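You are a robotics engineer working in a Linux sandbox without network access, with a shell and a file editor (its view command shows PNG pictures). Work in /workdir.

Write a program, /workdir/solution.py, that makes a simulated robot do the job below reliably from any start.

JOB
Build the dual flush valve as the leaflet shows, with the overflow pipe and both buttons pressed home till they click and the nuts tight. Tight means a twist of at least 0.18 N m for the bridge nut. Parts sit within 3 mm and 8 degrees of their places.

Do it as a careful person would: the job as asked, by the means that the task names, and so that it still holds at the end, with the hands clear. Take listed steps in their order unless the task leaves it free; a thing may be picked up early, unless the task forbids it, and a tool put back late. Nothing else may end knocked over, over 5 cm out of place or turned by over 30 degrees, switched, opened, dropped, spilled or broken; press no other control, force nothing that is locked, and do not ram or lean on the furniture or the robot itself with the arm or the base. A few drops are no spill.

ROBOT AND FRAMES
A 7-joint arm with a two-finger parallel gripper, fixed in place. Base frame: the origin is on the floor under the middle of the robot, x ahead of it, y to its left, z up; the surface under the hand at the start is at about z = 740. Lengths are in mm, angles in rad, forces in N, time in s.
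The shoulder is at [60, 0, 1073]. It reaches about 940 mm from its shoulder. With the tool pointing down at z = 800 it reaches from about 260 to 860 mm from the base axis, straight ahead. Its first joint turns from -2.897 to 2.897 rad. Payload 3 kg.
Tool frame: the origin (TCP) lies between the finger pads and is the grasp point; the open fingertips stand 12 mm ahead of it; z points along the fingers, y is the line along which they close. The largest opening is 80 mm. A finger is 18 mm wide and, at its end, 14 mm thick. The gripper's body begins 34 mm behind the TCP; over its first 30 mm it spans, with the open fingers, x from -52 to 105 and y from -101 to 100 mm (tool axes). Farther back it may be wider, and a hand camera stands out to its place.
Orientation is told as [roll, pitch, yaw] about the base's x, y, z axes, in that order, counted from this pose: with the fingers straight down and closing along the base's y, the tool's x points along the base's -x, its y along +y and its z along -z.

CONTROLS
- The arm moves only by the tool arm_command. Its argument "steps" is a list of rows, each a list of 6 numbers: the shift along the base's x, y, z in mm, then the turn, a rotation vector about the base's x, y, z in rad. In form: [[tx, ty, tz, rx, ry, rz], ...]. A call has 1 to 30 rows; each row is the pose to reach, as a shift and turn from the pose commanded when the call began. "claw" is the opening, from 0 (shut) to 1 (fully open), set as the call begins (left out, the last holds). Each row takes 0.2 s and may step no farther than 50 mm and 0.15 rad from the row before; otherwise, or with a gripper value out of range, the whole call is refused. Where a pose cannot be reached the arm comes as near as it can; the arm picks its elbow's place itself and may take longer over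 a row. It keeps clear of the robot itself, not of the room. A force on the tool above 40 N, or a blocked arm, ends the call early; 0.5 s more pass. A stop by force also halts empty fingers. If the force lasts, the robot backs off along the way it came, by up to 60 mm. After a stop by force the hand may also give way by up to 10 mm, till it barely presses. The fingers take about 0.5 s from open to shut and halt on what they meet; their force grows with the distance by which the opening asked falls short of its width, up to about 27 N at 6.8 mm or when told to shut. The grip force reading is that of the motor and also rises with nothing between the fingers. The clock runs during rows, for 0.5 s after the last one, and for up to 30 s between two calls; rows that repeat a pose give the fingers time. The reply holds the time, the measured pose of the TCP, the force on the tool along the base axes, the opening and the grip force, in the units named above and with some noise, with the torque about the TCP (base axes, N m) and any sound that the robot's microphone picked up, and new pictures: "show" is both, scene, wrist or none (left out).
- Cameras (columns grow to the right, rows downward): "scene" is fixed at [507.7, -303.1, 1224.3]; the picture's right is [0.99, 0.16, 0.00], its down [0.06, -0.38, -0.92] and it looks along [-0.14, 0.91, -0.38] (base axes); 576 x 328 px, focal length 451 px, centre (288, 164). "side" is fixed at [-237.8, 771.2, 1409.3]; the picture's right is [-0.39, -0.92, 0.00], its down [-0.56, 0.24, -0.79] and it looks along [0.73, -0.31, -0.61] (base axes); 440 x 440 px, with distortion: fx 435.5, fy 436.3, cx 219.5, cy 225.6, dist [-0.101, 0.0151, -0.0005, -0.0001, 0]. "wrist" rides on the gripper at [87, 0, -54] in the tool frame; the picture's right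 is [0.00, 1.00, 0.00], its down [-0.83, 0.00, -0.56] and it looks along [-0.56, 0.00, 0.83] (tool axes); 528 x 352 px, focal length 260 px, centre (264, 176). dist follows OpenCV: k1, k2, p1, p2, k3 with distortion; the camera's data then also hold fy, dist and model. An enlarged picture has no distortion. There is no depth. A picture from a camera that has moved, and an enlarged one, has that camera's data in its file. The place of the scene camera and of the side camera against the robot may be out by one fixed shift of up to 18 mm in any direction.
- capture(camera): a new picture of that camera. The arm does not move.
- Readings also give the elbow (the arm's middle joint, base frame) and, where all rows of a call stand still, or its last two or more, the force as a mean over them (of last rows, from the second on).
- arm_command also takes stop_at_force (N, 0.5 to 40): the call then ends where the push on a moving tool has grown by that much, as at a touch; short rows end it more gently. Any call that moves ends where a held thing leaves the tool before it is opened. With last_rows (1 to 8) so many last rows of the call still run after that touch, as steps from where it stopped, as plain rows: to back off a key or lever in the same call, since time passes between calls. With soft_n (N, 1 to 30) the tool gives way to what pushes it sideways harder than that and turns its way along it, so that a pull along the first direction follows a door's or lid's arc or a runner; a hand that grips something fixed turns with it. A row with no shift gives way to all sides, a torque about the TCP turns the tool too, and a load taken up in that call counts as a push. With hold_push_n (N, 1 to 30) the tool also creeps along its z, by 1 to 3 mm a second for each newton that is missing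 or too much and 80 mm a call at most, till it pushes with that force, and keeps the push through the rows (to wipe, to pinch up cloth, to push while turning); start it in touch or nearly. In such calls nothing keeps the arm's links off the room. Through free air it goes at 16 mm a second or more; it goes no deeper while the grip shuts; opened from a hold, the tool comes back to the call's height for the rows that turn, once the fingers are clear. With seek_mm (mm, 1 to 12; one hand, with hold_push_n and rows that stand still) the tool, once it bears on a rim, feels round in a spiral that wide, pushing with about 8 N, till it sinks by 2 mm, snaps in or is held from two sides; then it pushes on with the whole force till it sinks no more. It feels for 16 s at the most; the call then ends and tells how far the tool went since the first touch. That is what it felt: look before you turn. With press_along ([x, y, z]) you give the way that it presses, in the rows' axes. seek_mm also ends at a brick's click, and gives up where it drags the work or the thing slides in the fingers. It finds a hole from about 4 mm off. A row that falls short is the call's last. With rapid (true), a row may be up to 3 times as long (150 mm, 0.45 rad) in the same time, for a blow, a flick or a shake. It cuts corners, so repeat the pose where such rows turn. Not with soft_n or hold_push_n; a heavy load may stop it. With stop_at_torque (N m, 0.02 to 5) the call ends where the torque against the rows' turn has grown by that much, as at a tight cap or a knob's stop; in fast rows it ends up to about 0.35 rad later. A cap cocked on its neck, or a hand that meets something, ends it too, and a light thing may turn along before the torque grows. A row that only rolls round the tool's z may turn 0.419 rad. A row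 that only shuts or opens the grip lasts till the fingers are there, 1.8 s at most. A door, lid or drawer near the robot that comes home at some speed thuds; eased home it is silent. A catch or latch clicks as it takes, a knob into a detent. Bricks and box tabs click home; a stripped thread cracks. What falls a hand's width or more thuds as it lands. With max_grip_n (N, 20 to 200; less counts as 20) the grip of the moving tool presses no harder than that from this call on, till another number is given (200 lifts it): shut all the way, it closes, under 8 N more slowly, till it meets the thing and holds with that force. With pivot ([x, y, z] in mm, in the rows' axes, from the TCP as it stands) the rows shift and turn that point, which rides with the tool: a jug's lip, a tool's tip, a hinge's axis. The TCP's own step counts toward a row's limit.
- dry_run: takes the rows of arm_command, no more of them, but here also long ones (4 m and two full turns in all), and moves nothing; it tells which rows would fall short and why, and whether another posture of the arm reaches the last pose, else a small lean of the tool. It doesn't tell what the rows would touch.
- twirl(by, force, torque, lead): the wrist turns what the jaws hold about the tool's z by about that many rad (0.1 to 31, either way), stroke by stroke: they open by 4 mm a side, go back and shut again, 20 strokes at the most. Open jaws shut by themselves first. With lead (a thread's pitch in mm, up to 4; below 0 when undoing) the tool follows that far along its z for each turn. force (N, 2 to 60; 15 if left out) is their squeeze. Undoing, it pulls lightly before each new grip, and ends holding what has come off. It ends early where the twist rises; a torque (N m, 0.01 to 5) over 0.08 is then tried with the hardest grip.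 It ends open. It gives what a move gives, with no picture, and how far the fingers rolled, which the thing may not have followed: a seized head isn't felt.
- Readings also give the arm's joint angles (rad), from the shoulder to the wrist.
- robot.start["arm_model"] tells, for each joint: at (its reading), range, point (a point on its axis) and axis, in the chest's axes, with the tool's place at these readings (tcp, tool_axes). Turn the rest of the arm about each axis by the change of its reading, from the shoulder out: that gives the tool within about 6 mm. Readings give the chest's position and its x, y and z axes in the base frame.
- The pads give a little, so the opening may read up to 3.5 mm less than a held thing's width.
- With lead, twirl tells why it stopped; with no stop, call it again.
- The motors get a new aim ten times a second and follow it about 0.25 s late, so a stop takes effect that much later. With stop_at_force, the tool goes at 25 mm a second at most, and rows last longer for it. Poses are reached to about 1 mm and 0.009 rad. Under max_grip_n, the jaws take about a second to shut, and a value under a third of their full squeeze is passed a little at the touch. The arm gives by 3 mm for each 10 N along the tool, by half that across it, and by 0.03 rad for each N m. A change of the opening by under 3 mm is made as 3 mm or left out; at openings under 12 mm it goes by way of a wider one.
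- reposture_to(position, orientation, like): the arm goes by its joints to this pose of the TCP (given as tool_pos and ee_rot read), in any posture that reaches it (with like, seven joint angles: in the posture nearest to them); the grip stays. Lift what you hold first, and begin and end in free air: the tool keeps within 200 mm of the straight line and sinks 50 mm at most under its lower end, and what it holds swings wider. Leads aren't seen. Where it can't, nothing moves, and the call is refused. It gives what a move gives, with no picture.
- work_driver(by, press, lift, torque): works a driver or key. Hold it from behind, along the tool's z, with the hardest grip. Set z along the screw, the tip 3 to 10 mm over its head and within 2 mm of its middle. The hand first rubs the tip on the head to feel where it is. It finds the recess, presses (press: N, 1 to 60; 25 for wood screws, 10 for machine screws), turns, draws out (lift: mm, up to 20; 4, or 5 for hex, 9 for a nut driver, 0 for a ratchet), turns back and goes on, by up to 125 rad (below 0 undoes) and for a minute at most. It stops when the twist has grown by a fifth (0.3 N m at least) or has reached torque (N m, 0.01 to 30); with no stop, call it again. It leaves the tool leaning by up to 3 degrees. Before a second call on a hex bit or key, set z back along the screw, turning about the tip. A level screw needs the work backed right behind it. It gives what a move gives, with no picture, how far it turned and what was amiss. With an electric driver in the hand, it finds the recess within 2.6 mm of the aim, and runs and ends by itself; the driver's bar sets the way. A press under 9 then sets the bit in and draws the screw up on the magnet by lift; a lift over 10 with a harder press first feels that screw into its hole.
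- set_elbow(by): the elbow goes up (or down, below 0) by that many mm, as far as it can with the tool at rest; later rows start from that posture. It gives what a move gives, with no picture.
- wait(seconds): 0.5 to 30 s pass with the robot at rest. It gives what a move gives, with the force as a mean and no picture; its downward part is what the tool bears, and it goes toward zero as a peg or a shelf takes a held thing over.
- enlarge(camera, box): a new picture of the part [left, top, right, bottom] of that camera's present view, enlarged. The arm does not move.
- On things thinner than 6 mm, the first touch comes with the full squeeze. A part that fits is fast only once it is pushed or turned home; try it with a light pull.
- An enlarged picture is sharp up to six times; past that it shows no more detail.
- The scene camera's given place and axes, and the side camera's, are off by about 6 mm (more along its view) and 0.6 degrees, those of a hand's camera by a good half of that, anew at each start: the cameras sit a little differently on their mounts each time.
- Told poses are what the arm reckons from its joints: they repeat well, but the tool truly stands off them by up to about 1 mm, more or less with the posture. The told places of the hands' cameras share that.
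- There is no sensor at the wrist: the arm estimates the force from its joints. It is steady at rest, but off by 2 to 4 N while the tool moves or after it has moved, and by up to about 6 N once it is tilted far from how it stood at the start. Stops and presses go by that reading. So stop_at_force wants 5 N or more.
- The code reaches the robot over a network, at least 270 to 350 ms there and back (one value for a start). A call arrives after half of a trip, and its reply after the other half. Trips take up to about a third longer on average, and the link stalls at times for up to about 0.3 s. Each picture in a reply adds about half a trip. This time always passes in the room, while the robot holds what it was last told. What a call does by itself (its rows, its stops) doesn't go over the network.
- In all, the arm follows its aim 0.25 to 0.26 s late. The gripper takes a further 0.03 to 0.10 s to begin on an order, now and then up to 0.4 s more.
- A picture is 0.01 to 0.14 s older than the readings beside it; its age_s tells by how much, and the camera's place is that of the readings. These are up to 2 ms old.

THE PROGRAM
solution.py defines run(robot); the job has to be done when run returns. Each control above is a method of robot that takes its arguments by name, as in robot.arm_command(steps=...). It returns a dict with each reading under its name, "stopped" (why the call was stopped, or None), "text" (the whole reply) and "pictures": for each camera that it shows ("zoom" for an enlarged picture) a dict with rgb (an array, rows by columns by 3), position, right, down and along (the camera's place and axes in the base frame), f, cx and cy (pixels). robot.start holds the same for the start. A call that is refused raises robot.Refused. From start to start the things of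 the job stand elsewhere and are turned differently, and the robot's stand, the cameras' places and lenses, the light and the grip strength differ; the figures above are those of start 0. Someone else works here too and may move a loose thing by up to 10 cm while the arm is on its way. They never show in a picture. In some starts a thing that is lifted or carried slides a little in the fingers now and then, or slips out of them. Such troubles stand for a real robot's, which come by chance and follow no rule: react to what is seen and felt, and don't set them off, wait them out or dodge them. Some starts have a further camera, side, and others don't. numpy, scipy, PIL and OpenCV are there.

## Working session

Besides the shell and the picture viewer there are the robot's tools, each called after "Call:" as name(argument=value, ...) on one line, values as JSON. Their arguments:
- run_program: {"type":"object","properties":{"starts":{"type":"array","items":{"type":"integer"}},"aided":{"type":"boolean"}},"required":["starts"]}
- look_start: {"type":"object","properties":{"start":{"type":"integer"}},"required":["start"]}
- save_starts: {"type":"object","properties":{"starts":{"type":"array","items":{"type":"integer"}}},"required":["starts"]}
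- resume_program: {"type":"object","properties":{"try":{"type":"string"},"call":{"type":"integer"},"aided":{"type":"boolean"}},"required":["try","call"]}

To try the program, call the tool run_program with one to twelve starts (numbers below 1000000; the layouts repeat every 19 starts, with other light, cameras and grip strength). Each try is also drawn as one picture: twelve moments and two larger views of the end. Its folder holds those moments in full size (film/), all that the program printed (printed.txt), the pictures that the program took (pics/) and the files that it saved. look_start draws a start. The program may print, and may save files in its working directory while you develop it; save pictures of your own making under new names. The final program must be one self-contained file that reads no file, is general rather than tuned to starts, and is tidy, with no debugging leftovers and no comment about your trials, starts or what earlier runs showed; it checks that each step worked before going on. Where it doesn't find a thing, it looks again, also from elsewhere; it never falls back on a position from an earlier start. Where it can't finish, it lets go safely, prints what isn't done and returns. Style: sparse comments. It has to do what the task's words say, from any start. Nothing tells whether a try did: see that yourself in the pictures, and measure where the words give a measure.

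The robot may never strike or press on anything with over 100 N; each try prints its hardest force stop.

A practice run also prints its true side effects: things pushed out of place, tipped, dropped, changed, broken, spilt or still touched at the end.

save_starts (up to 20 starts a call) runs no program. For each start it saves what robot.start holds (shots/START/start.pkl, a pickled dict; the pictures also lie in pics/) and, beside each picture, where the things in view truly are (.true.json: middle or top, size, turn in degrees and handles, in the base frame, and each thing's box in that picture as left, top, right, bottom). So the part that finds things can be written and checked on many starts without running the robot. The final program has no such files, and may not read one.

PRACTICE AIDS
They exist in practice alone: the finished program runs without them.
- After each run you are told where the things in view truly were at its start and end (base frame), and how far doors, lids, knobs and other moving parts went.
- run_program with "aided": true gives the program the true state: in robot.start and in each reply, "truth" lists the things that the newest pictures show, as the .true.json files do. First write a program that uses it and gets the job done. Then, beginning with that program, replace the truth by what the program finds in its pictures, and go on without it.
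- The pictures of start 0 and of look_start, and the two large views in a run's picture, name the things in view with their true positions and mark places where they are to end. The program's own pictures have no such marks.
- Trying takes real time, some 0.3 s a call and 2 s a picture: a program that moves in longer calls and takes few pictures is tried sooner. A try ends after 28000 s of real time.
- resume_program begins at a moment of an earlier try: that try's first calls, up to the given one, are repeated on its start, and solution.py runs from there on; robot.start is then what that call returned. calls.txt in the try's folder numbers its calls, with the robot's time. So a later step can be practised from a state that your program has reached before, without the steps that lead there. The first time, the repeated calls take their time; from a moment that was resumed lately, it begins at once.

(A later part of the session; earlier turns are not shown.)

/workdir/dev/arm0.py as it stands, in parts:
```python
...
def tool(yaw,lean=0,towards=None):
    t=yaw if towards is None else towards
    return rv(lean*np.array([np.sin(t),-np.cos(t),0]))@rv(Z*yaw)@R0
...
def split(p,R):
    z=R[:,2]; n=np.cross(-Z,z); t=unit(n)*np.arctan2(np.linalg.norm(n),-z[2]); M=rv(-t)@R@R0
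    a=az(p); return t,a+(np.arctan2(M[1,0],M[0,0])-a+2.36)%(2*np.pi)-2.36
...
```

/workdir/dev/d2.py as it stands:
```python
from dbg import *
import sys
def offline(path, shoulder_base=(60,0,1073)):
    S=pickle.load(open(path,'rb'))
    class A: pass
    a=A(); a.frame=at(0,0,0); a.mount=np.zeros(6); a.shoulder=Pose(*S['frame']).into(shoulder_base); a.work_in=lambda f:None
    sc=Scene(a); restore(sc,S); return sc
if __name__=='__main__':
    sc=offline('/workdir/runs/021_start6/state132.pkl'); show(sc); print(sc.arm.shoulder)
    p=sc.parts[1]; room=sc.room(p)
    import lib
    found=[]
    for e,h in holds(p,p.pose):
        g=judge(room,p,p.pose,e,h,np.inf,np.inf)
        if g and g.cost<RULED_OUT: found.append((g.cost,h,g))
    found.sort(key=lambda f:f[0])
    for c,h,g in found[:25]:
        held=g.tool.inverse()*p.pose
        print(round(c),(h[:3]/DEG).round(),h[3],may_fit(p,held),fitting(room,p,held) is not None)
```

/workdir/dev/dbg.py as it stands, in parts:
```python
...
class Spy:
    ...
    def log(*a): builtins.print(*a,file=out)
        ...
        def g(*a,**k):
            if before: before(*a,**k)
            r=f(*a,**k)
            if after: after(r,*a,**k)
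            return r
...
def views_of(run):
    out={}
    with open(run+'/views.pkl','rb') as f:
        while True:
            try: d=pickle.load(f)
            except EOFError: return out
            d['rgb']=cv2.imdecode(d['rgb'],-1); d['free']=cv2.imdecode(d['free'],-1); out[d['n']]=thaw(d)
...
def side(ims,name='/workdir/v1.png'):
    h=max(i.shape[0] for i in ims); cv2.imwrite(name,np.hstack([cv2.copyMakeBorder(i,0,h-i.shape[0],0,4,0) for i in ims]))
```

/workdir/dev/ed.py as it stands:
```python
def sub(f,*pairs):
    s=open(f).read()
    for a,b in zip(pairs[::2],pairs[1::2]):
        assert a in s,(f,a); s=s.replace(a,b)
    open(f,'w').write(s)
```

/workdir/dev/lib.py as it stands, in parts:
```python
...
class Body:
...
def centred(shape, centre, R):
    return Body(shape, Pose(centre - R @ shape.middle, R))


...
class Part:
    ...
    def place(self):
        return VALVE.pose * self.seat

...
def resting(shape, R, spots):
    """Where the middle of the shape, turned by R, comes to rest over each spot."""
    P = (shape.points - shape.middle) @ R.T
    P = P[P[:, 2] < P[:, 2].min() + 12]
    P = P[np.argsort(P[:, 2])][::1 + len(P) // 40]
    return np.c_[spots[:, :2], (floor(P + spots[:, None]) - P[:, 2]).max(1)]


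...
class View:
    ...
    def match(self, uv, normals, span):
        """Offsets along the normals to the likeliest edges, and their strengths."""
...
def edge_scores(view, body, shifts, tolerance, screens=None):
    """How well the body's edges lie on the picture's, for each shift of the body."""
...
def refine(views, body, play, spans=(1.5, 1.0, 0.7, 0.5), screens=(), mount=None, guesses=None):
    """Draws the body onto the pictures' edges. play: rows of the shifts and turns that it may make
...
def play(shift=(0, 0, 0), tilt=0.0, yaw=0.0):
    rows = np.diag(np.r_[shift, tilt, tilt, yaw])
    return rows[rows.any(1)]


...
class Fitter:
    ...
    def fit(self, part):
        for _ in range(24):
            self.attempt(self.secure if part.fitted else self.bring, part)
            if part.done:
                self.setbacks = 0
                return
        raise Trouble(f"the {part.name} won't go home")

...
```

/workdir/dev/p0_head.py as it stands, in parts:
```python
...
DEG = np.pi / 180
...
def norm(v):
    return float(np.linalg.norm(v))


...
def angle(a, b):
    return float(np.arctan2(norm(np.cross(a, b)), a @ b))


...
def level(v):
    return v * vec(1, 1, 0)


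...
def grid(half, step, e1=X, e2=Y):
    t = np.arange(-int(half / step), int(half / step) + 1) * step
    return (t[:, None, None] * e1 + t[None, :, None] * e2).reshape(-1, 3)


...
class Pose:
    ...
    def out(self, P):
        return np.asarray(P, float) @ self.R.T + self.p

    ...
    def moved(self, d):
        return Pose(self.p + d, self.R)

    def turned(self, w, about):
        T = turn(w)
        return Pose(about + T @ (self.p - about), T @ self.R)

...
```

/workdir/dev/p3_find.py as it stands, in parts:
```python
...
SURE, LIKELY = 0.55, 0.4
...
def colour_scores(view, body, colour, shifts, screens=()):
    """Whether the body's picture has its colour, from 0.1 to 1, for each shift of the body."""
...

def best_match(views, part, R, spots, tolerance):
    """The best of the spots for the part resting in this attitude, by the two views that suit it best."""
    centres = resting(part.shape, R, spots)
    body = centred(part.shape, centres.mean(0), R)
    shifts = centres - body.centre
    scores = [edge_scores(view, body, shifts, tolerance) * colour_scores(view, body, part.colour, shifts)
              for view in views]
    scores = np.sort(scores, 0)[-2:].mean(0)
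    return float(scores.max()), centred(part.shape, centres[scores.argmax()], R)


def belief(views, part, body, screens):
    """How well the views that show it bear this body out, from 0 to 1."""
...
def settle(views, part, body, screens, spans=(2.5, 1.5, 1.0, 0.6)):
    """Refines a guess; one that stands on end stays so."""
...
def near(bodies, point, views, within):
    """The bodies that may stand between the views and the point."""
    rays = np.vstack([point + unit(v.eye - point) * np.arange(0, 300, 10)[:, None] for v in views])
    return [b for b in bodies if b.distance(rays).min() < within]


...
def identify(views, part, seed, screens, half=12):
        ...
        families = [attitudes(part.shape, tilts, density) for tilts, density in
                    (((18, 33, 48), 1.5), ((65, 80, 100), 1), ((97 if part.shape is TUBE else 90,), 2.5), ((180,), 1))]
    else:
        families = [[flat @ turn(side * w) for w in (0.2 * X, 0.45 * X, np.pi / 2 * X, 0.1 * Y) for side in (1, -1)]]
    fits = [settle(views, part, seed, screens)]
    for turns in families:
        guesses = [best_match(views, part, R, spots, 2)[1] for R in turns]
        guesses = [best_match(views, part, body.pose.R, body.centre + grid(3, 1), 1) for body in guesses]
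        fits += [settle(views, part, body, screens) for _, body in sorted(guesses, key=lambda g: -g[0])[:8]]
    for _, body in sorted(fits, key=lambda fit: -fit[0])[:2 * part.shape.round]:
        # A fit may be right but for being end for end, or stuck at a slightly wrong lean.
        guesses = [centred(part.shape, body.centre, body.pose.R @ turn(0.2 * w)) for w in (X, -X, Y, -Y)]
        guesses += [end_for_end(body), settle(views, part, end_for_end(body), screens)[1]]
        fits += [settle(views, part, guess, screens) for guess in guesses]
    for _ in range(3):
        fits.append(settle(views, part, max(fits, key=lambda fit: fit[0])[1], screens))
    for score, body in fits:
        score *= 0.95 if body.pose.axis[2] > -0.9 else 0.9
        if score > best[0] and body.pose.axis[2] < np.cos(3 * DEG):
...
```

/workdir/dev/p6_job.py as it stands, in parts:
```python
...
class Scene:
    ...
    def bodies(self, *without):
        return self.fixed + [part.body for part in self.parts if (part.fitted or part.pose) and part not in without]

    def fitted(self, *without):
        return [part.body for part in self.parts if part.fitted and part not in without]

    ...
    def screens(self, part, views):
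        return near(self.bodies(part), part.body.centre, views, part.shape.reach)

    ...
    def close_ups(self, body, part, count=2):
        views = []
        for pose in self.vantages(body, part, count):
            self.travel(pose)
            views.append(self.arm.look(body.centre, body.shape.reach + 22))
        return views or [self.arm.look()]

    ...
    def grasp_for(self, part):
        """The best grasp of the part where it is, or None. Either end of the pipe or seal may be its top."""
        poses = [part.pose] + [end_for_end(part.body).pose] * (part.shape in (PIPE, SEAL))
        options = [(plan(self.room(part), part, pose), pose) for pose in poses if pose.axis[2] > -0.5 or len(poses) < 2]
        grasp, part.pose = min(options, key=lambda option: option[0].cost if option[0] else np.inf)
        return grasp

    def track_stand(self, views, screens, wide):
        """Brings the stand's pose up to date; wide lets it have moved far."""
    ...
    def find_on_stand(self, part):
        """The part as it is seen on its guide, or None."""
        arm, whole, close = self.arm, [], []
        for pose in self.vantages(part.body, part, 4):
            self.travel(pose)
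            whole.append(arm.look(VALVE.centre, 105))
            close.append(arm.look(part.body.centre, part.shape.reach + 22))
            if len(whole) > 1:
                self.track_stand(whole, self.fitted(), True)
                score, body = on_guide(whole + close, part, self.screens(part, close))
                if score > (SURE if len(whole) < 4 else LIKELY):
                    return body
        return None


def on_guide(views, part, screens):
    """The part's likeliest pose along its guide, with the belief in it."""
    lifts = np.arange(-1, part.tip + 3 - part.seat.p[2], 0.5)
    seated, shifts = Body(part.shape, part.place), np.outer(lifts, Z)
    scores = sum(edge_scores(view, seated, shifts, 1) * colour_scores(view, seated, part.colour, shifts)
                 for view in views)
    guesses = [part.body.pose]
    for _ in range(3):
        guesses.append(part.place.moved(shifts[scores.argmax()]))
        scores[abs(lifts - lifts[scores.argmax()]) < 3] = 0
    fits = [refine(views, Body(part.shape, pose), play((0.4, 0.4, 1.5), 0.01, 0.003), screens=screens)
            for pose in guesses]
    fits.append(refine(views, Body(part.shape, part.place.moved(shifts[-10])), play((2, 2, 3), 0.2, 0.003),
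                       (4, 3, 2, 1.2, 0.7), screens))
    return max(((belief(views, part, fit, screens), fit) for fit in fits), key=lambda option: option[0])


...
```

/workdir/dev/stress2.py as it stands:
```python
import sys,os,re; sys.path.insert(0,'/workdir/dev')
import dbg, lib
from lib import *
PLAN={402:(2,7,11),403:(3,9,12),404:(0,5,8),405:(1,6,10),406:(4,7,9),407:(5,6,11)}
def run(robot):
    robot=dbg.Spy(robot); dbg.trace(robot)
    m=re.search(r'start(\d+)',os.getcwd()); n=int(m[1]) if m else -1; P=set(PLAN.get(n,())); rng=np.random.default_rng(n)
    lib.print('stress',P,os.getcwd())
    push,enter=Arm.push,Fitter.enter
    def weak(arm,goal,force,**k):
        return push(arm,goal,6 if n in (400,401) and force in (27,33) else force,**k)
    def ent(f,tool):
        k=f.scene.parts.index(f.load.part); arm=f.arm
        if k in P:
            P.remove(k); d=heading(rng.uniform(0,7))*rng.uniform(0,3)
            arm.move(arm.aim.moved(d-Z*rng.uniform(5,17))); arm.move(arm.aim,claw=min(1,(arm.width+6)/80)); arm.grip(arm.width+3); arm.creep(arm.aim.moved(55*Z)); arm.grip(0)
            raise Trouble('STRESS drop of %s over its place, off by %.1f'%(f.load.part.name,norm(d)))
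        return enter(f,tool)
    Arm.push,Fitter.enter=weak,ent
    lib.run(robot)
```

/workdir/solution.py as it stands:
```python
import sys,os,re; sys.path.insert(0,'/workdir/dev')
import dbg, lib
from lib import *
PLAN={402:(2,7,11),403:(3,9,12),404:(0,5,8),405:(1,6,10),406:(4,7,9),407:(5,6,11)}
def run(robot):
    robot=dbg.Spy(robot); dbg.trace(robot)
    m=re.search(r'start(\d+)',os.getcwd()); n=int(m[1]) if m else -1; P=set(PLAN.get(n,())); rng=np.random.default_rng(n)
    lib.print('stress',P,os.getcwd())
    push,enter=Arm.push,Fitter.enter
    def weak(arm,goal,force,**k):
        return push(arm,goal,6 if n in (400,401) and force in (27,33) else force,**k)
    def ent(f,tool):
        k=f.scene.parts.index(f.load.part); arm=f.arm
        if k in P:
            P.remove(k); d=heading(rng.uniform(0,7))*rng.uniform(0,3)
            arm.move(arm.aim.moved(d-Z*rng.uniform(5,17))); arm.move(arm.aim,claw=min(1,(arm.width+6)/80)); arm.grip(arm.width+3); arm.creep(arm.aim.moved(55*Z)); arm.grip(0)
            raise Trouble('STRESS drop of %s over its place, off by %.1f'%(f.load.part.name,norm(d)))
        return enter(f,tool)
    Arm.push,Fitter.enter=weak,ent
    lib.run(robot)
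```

```bash
cd /workdir/dev; cat > t1.py <<'E'
from d2 import *
run='/workdir/runs/035_start402'
V=views_of(run)
ns=[n for n in V if 260<n<=280]; print(ns)
side([V[n].rgb[...,::-1] for n in ns[:3]],'/workdir/v2.png')
a=cv2.imread('/workdir/v2.png')
side([V[n].rgb[...,::-1] for n in ns[3:6]],'/workdir/v2.png')
b=cv2.imread('/workdir/v2.png')
cv2.imwrite('/workdir/v2.png',np.vstack([a,b]))
E
python t1.py; cd ..; for s in 401 404 405; do echo == $s; grep -n -E "^==|Setback|guide|push" runs/035_start$s/log.txt | cut -c1-140 | head -60; done; ls runs/035_start404
```

```text
[264, 265, 267, 268, 271, 272, 277, 278]
== 401
3:== survey  #14 t22 real19
5:    id green push rod pan 0.55 [235. -63.  28.] 0
6:    id green push rod [63, 65] 0.68 [235. -63.  28.] 0
8:    id blue push rod pan 0.62 [ 38. -95.  28.] 0
9:    id blue push rod [67, 70] 0.61 [ 38. -95.  28.] 0
25:    id blue push rod pan 0.62 [ 38. -95.  28.] 0
26:    id blue push rod [139, 143] 0.62 [ 38. -95.  28.] 0
27:    id blue push rod pan 0.62 [ 38. -95.  28.] 0
28:    id blue push rod [147, 149] 0.59 [ 38. -95.  28.] 0
29:    id blue push rod pan 0.41 [ 38. -96.  27.] 5
30:    id blue push rod [152, 154] 0.60 [ 38. -95.  28.] 0
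31:    id blue push rod pan 0.62 [ 38. -95.  28.] 0
32:    id blue push rod [157, 160] 0.51 [ 38. -95.  28.] 0
36:== bring flush seal #165 t316 real443
43:  push 30 True [-0.19  0.35 -0.22] [-0.01 -2.83 11.9 ]
44:  push 36.0 True [-0.07  1.43 -0.17] [-1.35 -3.46 10.5 ]
45:== secure flush seal #210 t417 real566
47:  guide 0.65 [ 0.56  0.12 46.78] tilt 1
48:== bring lift tube #218 t425 real575
55:  push 7 True [ 0.32 -0.49 -0.01] [ 0.14 -1.27 -0.4 ]
56:  push 6 False [-0.07 -0.07 48.67] [-0.5  -3.75  8.1 ]
57:== secure lift tube #256 t485 real663
59:  guide 0.29 [ 0.38  0.13 32.91] tilt 0
61:  guide 0.28 [ 0.06  0.28 33.14] tilt 0
63:  guide 0.28 [ 0.36  0.19 33.1 ] tilt 0
64:Setback: the lift tube isn't on the stand.
65:== survey  #274 t519 real695
68:== bring lift tube #318 t558 real804
69:== survey  #318 t558 real804
72:== survey  #364 t635 real962
76:Setback: the lift tube is nowhere to be seen.
77:== secure lift tube #420 t766 real1145
79:  guide 0.28 [ 0.25  0.6  31.99] tilt 0
81:  guide 0.26 [-0.21  0.31 32.19] tilt 0
83:  guide 0.24 [ 0.16  0.21 32.99] tilt 0
84:Setback: the lift tube isn't on the stand.
85:== survey  #437 t800 real1173
89:== bring lift tube #491 t860 real1335
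90:== survey  #491 t860 real1335
94:== survey  #541 t945 real1499
98:Setback: the lift tube is nowhere to be seen.
99:== secure lift tube #596 t1069 real1662
101:  guide 0.28 [ 0.39  0.21 33.03] tilt 0
103:  guide 0.27 [ 0.19  0.19 33.1 ] tilt 0
105:  guide 0.27 [ 0.24 -0.09 33.13] tilt 1
106:Setback: the lift tube isn't on the stand.
107:== survey  #617 t1107 real1696
110:== bring lift tube #659 t1143 real1824
111:== survey  #659 t1143 real1824
115:== survey  #710 t1233 real1960
119:Setback: the lift tube is nowhere to be seen.
120:== secure lift tube #767 t1360 real2146
122:  guide 0.25 [ 0.34  0.29 32.41] tilt 0
124:  guide 0.26 [ 0.1   0.18 32.57] tilt 0
126:  guide 0.24 [ 0.16 -0.02 32.83] tilt 1
127:Setback: the lift tube isn't on the stand.
128:== survey  #784 t1393 real2173
131:== bring lift tube #827 t1430 real2300
132:== survey  #827 t1430 real2300
135:== survey  #875 t1508 real2419
== 404
3:== survey  #14 t24 real19
6:    id green push rod pan 0.54 [-137.  126.   -1.] 90
7:    id green push rod [70, 74] 0.75 [-137.  125.   -1.] 90
10:    id blue push rod pan 0.73 [294. -19.  28.] 0
22:  missing [] tilted [('small float', 23), ('green push rod', 90)]
23:== bring flush seal #101 t173 real195
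29:Setback: STRESS drop of flush seal over its place, off by 1.4.
30:== secure flush seal #134 t236 real252
32:  guide 0.71 [-0.35  0.67 68.07] tilt 3
33:== bring flush seal #141 t247 real263
40:  push 30 True [ 0.04  0.17 -0.05] [ 1.35 -2.76 11.6 ]
41:  push 36.0 True [-0.25  0.79 -0.52] [ 1.35 -3.75 12.  ]
42:== secure flush seal #179 t310 real365
44:  guide 0.73 [-0.1   0.66 43.48] tilt 1
45:== bring lift tube #188 t320 real376
52:  push 7 True [-0.11  0.25 -0.24] [ 2.19 -0.21  0.2 ]
53:  push 33 True [-0.03  0.57 -2.51] [ 0.64  0.64 25.8 ]
54:== secure lift tube #247 t404 real567
56:  guide 0.78 [ 0.2   0.59 -0.39] tilt 0
57:== bring ballast ring #254 t411 real576
63:  push 7 True [-0.13 -0.11 -0.74] [ 1.49 -0.78 -0.9 ]
64:  push 7 True [ 0.55 -0.57 -0.82] [0.78 0.5  0.  ]
65:== secure ballast ring #300 t485 real656
67:  guide 0.62 [-0.28  0.55  0.19] tilt 0
68:== bring large float #308 t494 real667
74:  push 7 True [ 0.07 -0.25 -0.77] [ 0.35  1.2  -0.1 ]
75:  push 7 True [ 0.33  0.11 -0.19] [ 1.27  0.43 -0.6 ]
76:== secure large float #356 t568 real771
78:  guide 0.67 [0.11 0.4  0.42] tilt 1
79:== bring small float #363 t576 real780
86:  push 7 True [-0.05  0.29  0.59] [ 0.14 -1.13  1.4 ]
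87:  push 7 True [0.25 0.06 0.06] [-0.49 -0.35  0.7 ]
88:== secure small float #404 t653 real902
90:  guide 0.71 [0.66 0.35 0.02] tilt 1
91:== bring overflow pipe #411 t661 real978
97:Setback: the arm stopped on its way: stopped in row 4: the held thing left the tool; the commanded pose is now the measured one.
98:== survey  #431 t728 real1039
102:  missing [] tilted [('green push rod', 90)]
103:== bring overflow pipe #483 t788 real1102
109:Setback: STRESS drop of overflow pipe over its place, off by 1.2.
110:== secure overflow pipe #509 t837 real1146
112:  guide 0.13 [ 1.65  0.15 15.05] tilt 2
114:  guide 0.12 [ 1.02 -0.58 16.07] tilt 2
116:  guide 0.10 [ 0.53 -1.11 15.83] tilt 2
117:Setback: the overflow pipe isn't on the stand.
118:== survey  #527 t871 real1176
120:  missing ['overflow pipe'] tilted [('green push rod', 90)]
121:== bring overflow pipe #579 t960 real1358
122:== survey  #579 t960 real1358
124:  missing ['overflow pipe'] tilted [('green push rod', 90)]
125:== survey  #639 t1083 real1580
128:  missing ['overflow pipe'] tilted [('green push rod', 90)]
129:Setback: the overflow pipe is nowhere to be seen.
130:== secure overflow pipe #695 t1202 real1776
132:  guide 0.14 [ 1.09 -0.6  16.41] tilt 2
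134:  guide 0.12 [ 1.04 -0.41 16.59] tilt 2
136:  guide 0.10 [ 0.84 -0.59 16.27] tilt 2
137:Setback: the overflow pipe isn't on the stand.
138:== survey  #713 t1237 real1809
140:  missing ['overflow pipe'] tilted [('green push rod', 90)]
== 405
3:== survey  #18 t31 real27
6:    id green push rod pan 0.49 [ 225. -190.   28.] 0
7:    id green push rod [74, 76] 0.53 [ 225. -191.   28.] 0
10:    id blue push rod pan 0.45 [   6. -195.   28.] 0
11:    id blue push rod [86, 90] 0.70 [   7. -194.   28.] 0
28:    id green push rod pan 0.41 [ 225. -190.   28.] 0
29:    id green push rod [150, 152] 0.63 [ 225. -191.   28.] 0
30:    id green push rod pan 0.38 [ 225. -190.   28.] 0
31:    id green push rod [156, 159] 0.63 [ 225. -191.   28.] 0
32:    id green push rod pan 0.38 [ 225. -190.   28.] 0
33:    id green push rod [162, 164] 0.62 [ 225. -191.   28.] 0
34:    id green push rod pan 0.41 [ 225. -190.   28.] 0
35:    id green push rod [166, 168] 0.62 [ 224. -191.   28.] 0
37:== bring flush seal #168 t308 real371
43:  push 30 True [ 0.21  0.73 -0.01] [-0.63  0.36  9.8 ]
44:  push 36.0 True [ 0.08  1.12 -0.23] [0.01 1.56 9.7 ]
45:== secure flush seal #211 t377 real470
47:  guide 0.74 [ 0.12  0.58 45.02] tilt 2
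48:== bring lift tube #221 t390 real482
55:Setback: STRESS drop of lift tube over its place, off by 0.6.
56:== secure lift tube #249 t450 real555
58:  guide 0.28 [-0.22  0.18 36.13] tilt 1
60:  guide 0.28 [-0.01  0.37 30.63] tilt 1
62:  guide 0.25 [-0.15  0.05 30.19] tilt 1
63:Setback: the lift tube isn't on the stand.
64:== survey  #267 t479 real584
67:== bring lift tube #312 t522 real686
68:== survey  #312 t522 real686
71:== survey  #358 t602 real811
73:  again blue push rod (array([   6.4, -193.9,   27.8]), 0)
75:Setback: the lift tube is nowhere to be seen.
76:== secure lift tube #416 t738 real998
78:  guide 0.32 [ 0.28 -0.21 61.32] tilt 2
80:  guide 0.30 [ 0.09  0.4  30.83] tilt 1
82:  guide 0.29 [-0.08  0.37 30.65] tilt 1
83:Setback: the lift tube isn't on the stand.
84:== survey  #432 t765 real1021
87:== bring lift tube #479 t810 real1150
88:== survey  #479 t810 real1150
90:  again blue push rod (array([   6.5, -194. ,   27.8]), 0)
92:== survey  #536 t942 real1341
96:Setback: the lift tube is nowhere to be seen.
97:== secure lift tube #588 t1040 real1518
99:  guide 0.30 [ 0.2  -0.01 61.27] tilt 2
101:  guide 0.28 [-0.03  0.38 30.77] tilt 1
103:  guide 0.28 [ 0.03  0.35 30.84] tilt 1
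104:Setback: the lift tube isn't on the stand.
105:== survey  #607 t1072 real1548
108:== bring lift tube #654 t1118 real1672
109:== survey  #654 t1118 real1672
112:== survey  #702 t1199 real1815
115:Setback: the lift tube is nowhere to be seen.
116:== secure lift tube #749 t1312 real1953
118:  guide 0.31 [ 0.31 -0.13 61.32] tilt 2
120:  guide 0.29 [ 0.1   0.43 38.08] tilt 2
122:  guide 0.26 [-0.06  0.12 30.48] tilt 1
123:Setback: the lift tube isn't on the stand.
124:== survey  #765 t1342 real1978
127:== bring lift tube #815 t1394 real2111
128:== survey  #815 t1394 real2111
calls.txt
film
film.png
log.txt
pics
printed.txt
solution.py
state1008.pkl
state101.pkl
state1078.pkl
state134.pkl
state141.pkl
state179.pkl
state188.pkl
state247.pkl
state254.pkl
state300.pkl
state308.pkl
state356.pkl
state363.pkl
state404.pkl
state411.pkl
state431.pkl
state483.pkl
state509.pkl
state527.pkl
state579.pkl
state639.pkl
state695.pkl
state713.pkl
state761.pkl
state828.pkl
state886.pkl
state904.pkl
state958.pkl
views.pkl
```

View /workdir/v2.png

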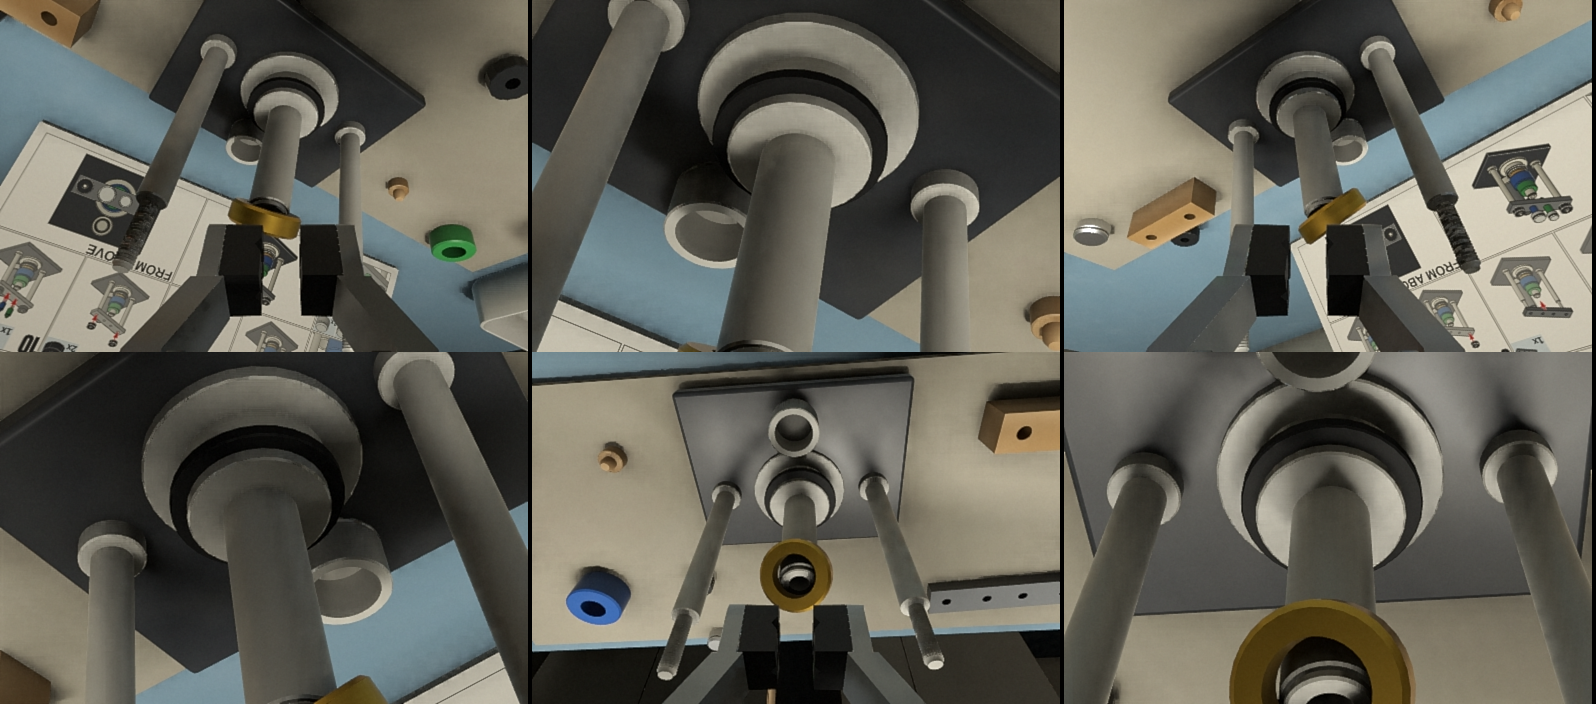

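```bash
cd /workdir/dev; cat > t1.py <<'E'
from d2 import *
run='/workdir/runs/035_start404'
V=views_of(run)
ns=[n for n in V if 509<n<=527]; print(ns)
side([V[n].rgb[...,::-1] for n in ns[0:6:2]],'/workdir/v3.png')
a=cv2.imread('/workdir/v3.png')
side([V[n].rgb[...,::-1] for n in (ns[1],ns[6],ns[7])],'/workdir/v3.png')
b=cv2.imread('/workdir/v3.png')
cv2.imwrite('/workdir/v3.png',np.vstack([a,b]))
E
python t1.py
```

```text
[513, 514, 517, 518, 521, 522, 524, 525]
```

View /workdir/v3.png

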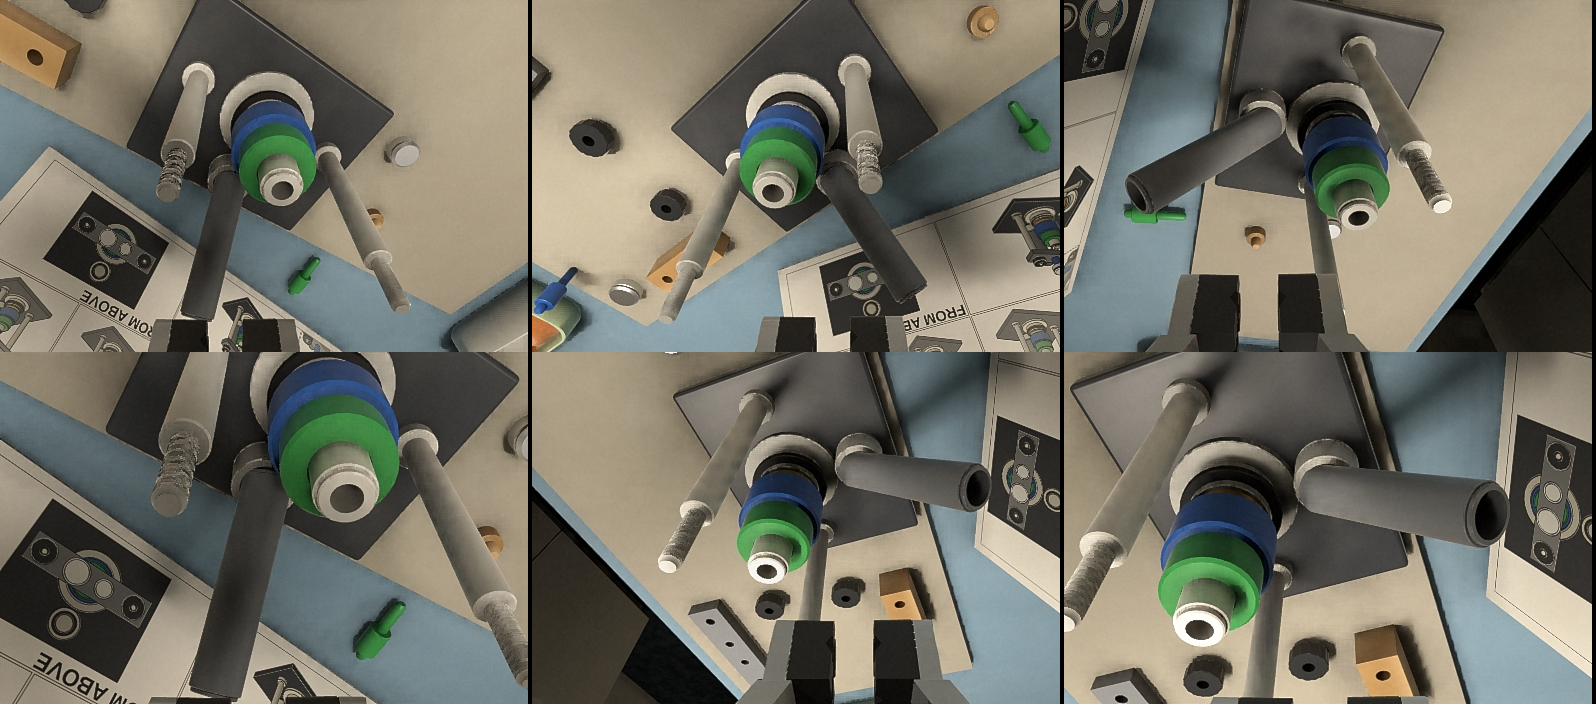

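```bash
cd /workdir/dev
cat ed.py; cat build.sh; grep -n "def grid" -A8 p0_head.py
python - <<'E'
from ed import sub
sub('p3_find.py','''def best_match(views, part, R, spots, tolerance):
    """The best of the spots for the part resting in this attitude, by the two views that suit it best."""
    centres = resting(part.shape, R, spots)
    body = centred(part.shape, centres.mean(0), R)
    shifts = centres - body.centre
    scores = [edge_scores(view, body, shifts, tolerance) * colour_scores(view, body, part.colour, shifts)
              for view in views]
    scores = np.sort(scores, 0)[-2:].mean(0)
    return float(scores.max()), centred(part.shape, centres[scores.argmax()], R)
''','''def best_shift(views, part, body, shifts, tolerance):
    """The best of these shifts of the body, by the two views that suit it best."""
    scores = [edge_scores(view, body, shifts, tolerance) * colour_scores(view, body, part.colour, shifts)
              for view in views]
    scores = np.sort(scores, 0)[-2:].mean(0)
    return float(scores.max()), Body(part.shape, body.pose.moved(shifts[scores.argmax()]))


def best_match(views, part, R, spots, tolerance):
    """The best of the spots for the part resting in this attitude."""
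    centres = resting(part.shape, R, spots)
    body = centred(part.shape, centres.mean(0), R)
    return best_shift(views, part, body, centres - body.centre, tolerance)


def leading(matches, count):
    return [body for _, body in sorted(matches, key=lambda match: -match[0])[:count]]
''',
'''        fits += [settle(views, part, body, screens) for _, body in sorted(guesses, key=lambda g: -g[0])[:8]]
    for _, body in sorted(fits, key=lambda fit: -fit[0])[:2 * part.shape.round]:
''','''        fits += [settle(views, part, body, screens) for body in leading(guesses, 8)]
    for body in leading(fits, 2 * part.shape.round):
''')
sub('p6_job.py','''                if score > (SURE if len(whole) < 4 else LIKELY):
                    return body
        return None
''','''                if score > (SURE if len(whole) < 4 else LIKELY):
                    return body
        perched = Body(part.shape, part.place.moved(Z * (part.tip - 3 - part.seat.p[2])))
        close = self.close_ups(perched, part, 3)
        score, body = caught(close, part, perched, near(self.bodies(part), perched.centre, close, 2 * part.shape.reach))
        return body if score > LIKELY else None
''','''    lifts = np.arange(-1, part.tip + 3 - part.seat.p[2], 0.5)
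    seated, shifts = Body(part.shape, part.place), np.outer(lifts, Z)
    scores = sum(edge_scores(view, seated, shifts, 1) * colour_scores(view, seated, part.colour, shifts)
                 for view in views)
    guesses = [part.body.pose]
    for _ in range(3):
        guesses.append(part.place.moved(shifts[scores.argmax()]))
        scores[abs(lifts - lifts[scores.argmax()]) < 3] = 0
    fits = [refine(views, Body(part.shape, pose), play((0.4, 0.4, 1.5), 0.01, 0.003), screens=screens)
            for pose in guesses]
    fits.append(refine(views, Body(part.shape, part.place.moved(shifts[-10])), play((2, 2, 3), 0.2, 0.003),
                       (4, 3, 2, 1.2, 0.7), screens))
    return max(((belief(views, part, fit, screens), fit) for fit in fits), key=lambda option: option[0])
''','''    top, shifts = part.tip - part.seat.p[2], np.outer(np.arange(-1, 2, 0.5), Z)
    *rungs, perched = (Body(part.shape, part.place.moved(Z * lift)) for lift in (*np.arange(0, top + 2, 3), top - 2))
    guesses = [part.body] + leading([best_shift(views, part, body, shifts, 1) for body in rungs], 3)
    fits = [refine(views, body, play((0.4, 0.4, 1.5), 0.01, 0.003), screens=screens) for body in guesses]
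    fits.append(refine(views, perched, play((2, 2, 3), 0.2, 0.003), (4, 3, 2, 1.2, 0.7), screens))
    return max(((belief(views, part, fit, screens), fit) for fit in fits), key=lambda option: option[0])


def caught(views, part, perched, screens):
    """The part's likeliest pose if it has caught askew on the mouth of its guide, with the belief in it."""
    mouth = level(perched.pose.p) + Z * part.tip
    shifts = np.vstack([grid(8, 2) + Z * z for z in range(-9, 10, 3)])
    leans = [w for w in grid(0.9, min(0.15, 5 / part.shape.reach)) if 0.01 < norm(w) < 0.9]
    guesses = [best_shift(views, part, Body(part.shape, perched.pose.turned(w, mouth)), shifts, 2) for w in leans]
    fits = [settle(views, part, body, screens) for body in leading(guesses, 20)]
    return max((settle(views, part, body, screens) for body in leading(fits, 3)), key=lambda fit: fit[0])
''')
E
sh build.sh
cat > t1.py <<'E'
from d2 import *
import re,sys
for s in sys.argv[1:]:
    run='/workdir/runs/'+s
    V=views_of(run); log=open(run+'/log.txt').read()
    heads=re.findall(r'^== (\w+) (.*?) ?#(\d+)',log,re.M)
    seen={}
    for (tag,name,n),(_,_,m) in zip(heads,heads[1:]):
        if tag!='secure': continue
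        seen[name]=seen.get(name,0)+1
        if seen[name]>2: continue
        sc=offline(run+'/state%s.pkl'%n); p=next(p for p in sc.parts if p.name==name)
        vs=[V[k] for k in V if int(n)<k<=int(m)]
        sc.track_stand(vs[::2],sc.fitted(),True)
        t=time.time(); out=[]
        for k in sorted({4,len(vs)}):
            sco,b=on_guide(vs[:k],p,sc.screens(p,vs[:k])); out.append('%.2f %s tilt %.0f'%(sco,b.pose.p-p.place.p,angle(b.pose.axis,Z)/DEG))
        print(s,name,out,'%.1fs'%(time.time()-t))
        if sco<LIKELY:
            t=time.time(); perched = Body(p.shape, p.place.moved(Z * (p.tip - 3 - p.seat.p[2]))); c=vs[::2][:4]
            sco,b=caught(c,p,perched,near(sc.bodies(p), perched.centre, c, 2 * p.shape.reach))
            print('     caught %.2f'%sco,b.pose.p-perched.pose.p,b.pose.axis,'%.1fs'%(time.time()-t))
            if sco>LIKELY:
                p.fitted=False; p.pose=b.pose; g=sc.grasp_for(p); print('     grasp',g and (round(g.cost),g.direct,g.tool.p,g.tool.axis))
E
nproc; for s in 400 401 402 404 405; do python t1.py 035_start$s > /tmp/o$s.txt 2>&1 & done; wait; cat /tmp/o40[01245].txt
```

```text
def sub(f,*pairs):
    s=open(f).read()
    for a,b in zip(pairs[::2],pairs[1::2]):
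        assert a in s,(f,a); s=s.replace(a,b)
    open(f,'w').write(s)
cd /workdir/dev; cat p[0-9]_*.py > lib.py
55:def grid(half, step, e1=X, e2=Y):
56-    t = np.arange(-int(half / step), int(half / step) + 1) * step
57-    return (t[:, None, None] * e1 + t[None, :, None] * e2).reshape(-1, 3)
58-
59-
60-@dataclass
61-class Pose:
62-    p: np.ndarray
63-    R: np.ndarray
2
035_start400 flush seal ['0.64 [-0.04  0.17 45.86] tilt 1'] 1.3s
035_start400 lift tube ['0.73 [ 0.34 -0.01 44.65] tilt 0', '0.76 [ 0.37 -0.03 44.62] tilt 0'] 4.2s
035_start400 lift tube ['0.77 [-0.04  0.17 43.99] tilt 0', '0.68 [ 0.31 -0.11 44.45] tilt 0'] 3.8s
035_start401 flush seal ['0.65 [ 0.56  0.1  46.82] tilt 1'] 1.2s
035_start401 lift tube ['0.73 [ 0.02  0.91 46.93] tilt 0', '0.69 [ 0.06  0.78 46.75] tilt 0'] 3.9s
035_start401 lift tube ['0.71 [ 0.02  0.59 46.82] tilt 0', '0.63 [ 0.07  0.72 46.64] tilt 0'] 3.7s
035_start402 flush seal ['0.69 [ 0.44  0.58 44.77] tilt 1'] 1.2s
035_start402 lift tube ['0.75 [ 0.38 -0.32 -0.22] tilt 0'] 1.5s
035_start402 ballast ring ['0.10 [ 0.37  0.04 77.07] tilt 0', '0.14 [-0.39 -0.13 60.71] tilt 0'] 3.2s
     caught 0.63 [-0.1   1.74 -2.75] [-0.17  0.6   0.78] 3.5s
     grasp (101, np.False_, array([ -1.24,   9.91, 121.85]), array([-0.24, -0.22, -0.95]))
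035_start402 ballast ring ['0.11 [-0.37  2.41 69.91] tilt 6', '0.13 [-0.51  0.07 60.69] tilt 0'] 1.1s
     caught 0.64 [-0.15  1.8  -2.64] [-0.17  0.6   0.78] 1.4s
     grasp (101, np.False_, array([ -1.63,  10.14, 121.96]), array([-0.24, -0.22, -0.95]))
035_start404 flush seal ['0.72 [-0.47  0.85 67.93] tilt 1'] 1.3s
035_start404 flush seal ['0.73 [-0.09  0.68 43.44] tilt 1'] 1.2s
035_start404 lift tube ['0.78 [ 0.2   0.59 -0.39] tilt 0'] 1.5s
035_start404 ballast ring ['0.62 [-0.27  0.58  0.28] tilt 0'] 1.2s
035_start404 large float ['0.66 [0.15 0.42 0.87] tilt 1'] 1.7s
035_start404 small float ['0.71 [0.66 0.35 0.02] tilt 1'] 0.7s
035_start404 overflow pipe ['0.13 [ 1.69  0.23 15.02] tilt 2', '0.10 [ 0.57 -1.07 15.84] tilt 2'] 1.8s
     caught 0.63 [ 0.79 -5.81  1.33] [-0.13  0.67  0.74] 2.7s
     grasp (69, np.False_, array([-10.66, 105.67, 100.03]), array([ 0., -0., -1.]))
035_start404 overflow pipe ['0.14 [ 1.11 -0.59 16.33] tilt 2', '0.10 [ 0.85 -0.59 16.27] tilt 2'] 1.9s
     caught 0.64 [ 0.83 -5.74  1.62] [-0.13  0.67  0.73] 2.7s
     grasp (69, np.False_, array([-10.99, 105.61, 100.13]), array([ 0., -0., -1.]))
035_start405 flush seal ['0.74 [ 0.12  0.58 45.02] tilt 2'] 1.2s
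035_start405 lift tube ['0.75 [-0.17 -0.12 44.62] tilt 2', '0.71 [-0.31 -0.25 44.68] tilt 2'] 3.7s
035_start405 lift tube ['0.77 [-0.17 -0.08 44.38] tilt 2', '0.73 [-0.29 -0.13 44.58] tilt 2'] 3.8s
```

```bash
cd /workdir/dev; (python t1.py 033_start200 033_start201 033_start202 033_start203 035_start403 > /tmp/oa.txt 2>&1 &  python t1.py 033_start204 033_start205 033_start206 033_start207 033_start208 035_start406 > /tmp/ob.txt 2>&1; wait); cat /tmp/oa.txt /tmp/ob.txt | python -c "
import sys,re,collections
D=collections.defaultdict(list)
for l in sys.stdin:
    m=re.match(r'(\S+) (.*?) \[(.*)\] ',l)
    if not m: print(l.rstrip()); continue
    last=re.findall(r\"'([\d.]+) \[(.*?)\] tilt (\d+)'\",l)[-1]
    D[m[2]].append('%s/%.1f'%(last[0],float(last[1].split()[2])))
for k,v in D.items(): print(k,' '.join(v))
"
```

```text
     caught 0.06 [ 2.72 -9.37 11.25] [-0.18  0.74  0.65] 1.9s
     caught 0.15 [ 5.58 11.61 -8.57] [-0.28 -0.76  0.59] 1.7s
flush seal 0.76/31.9 0.78/32.7 0.77/29.9 0.73/31.9 0.69/45.2 0.62/33.0 0.70/33.8 0.67/33.7 0.73/32.4 0.73/31.4 0.62/46.2
lift tube 0.78/-0.3 0.78/0.2 0.76/0.3 0.81/-0.2 0.79/-0.1 0.69/-0.1 0.78/-0.0 0.77/-0.0 0.79/-0.3 0.80/0.0 0.72/0.5
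ballast ring 0.64/-0.0 0.62/0.4 0.64/-0.3 0.66/0.5 0.67/0.1 0.60/0.3 0.59/0.1 0.66/0.0 0.59/-0.1 0.62/0.3 0.59/0.2
large float 0.67/0.7 0.63/1.2 0.66/-0.2 0.75/0.8 0.01/52.6 0.64/0.2 0.61/0.4 0.65/-0.0 0.70/0.9 0.67/0.7 0.69/0.1 0.58/0.7
small float 0.71/0.3 0.67/0.8 0.73/0.2 0.77/0.1 0.68/0.1 0.67/0.5 0.75/0.4 0.77/-0.2 0.74/-0.1 0.70/-0.1 0.64/0.7
overflow pipe 0.67/-0.2 0.72/-0.1 0.66/-0.3 0.75/-0.1 0.72/-0.3 0.68/-0.5 0.73/-0.1 0.73/0.2 0.68/-0.5 0.70/0.1 0.65/-0.7
valve bridge 0.80/0.3 0.81/0.8 0.83/0.4 0.86/1.0 0.76/0.8 0.70/0.5 0.79/0.8 0.74/0.6 0.74/0.7 0.74/0.7 0.67/0.4
left bridge nut 0.65/7.6 0.67/0.6 0.67/7.7 0.67/0.7 0.71/7.7 0.68/0.7 0.63/8.1 0.76/0.6 0.68/7.8 0.69/0.3 0.65/7.5 0.72/0.3 0.73/7.7 0.69/0.4 0.66/7.5 0.71/0.6 0.62/7.7 0.70/0.1 0.60/7.6 0.68/0.7 0.13/1.2 0.63/7.9
right bridge nut 0.69/8.0 0.70/0.3 0.68/7.8 0.70/0.6 0.67/7.7 0.71/0.6 0.70/7.6 0.67/0.0 0.66/8.1 0.70/-0.1 0.61/7.9 0.70/0.4 0.62/8.1 0.74/0.5 0.66/7.3 0.69/0.4 0.69/7.7 0.68/0.3 0.61/7.4 0.65/0.8 0.60/8.0 0.65/0.0
green push rod 0.70/0.3 0.66/0.6 0.62/0.1 0.72/0.1 0.62/0.4 0.61/0.3 0.66/0.5 0.73/0.7 0.63/0.5 0.67/1.0 0.57/0.2
blue push rod 0.70/0.3 0.73/0.5 0.63/0.7 0.73/0.9 0.62/0.7 0.56/0.3 0.63/0.2 0.73/0.3 0.73/0.4 0.72/0.8 0.60/0.7
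small button 0.75/0.1 0.77/0.3 0.77/0.4 0.82/0.3 0.77/0.7 0.75/0.8 0.77/0.5 0.80/0.6 0.76/0.8 0.77/0.5 0.72/0.5
large button 0.79/1.3
```

```bash
cd /workdir/dev; python - <<'E'
from ed import sub
sub('stress2.py',"PLAN={402:(2,7,11),403:(3,9,12),404:(0,5,8),405:(1,6,10),406:(4,7,9),407:(5,6,11)}","PLAN={402:(2,7,11),403:(3,9,12),404:(0,5,8),405:(1,6,10),406:(4,7,9),407:(5,6,11),408:(2,3,4,6),409:(5,6,8,10),410:(1,4,5,7)}")
E
cp stress2.py ../solution.py; cp lib.py ../solution_backup_v6.py; awk 'length>120' lib.py
```

```text
(no output)
```

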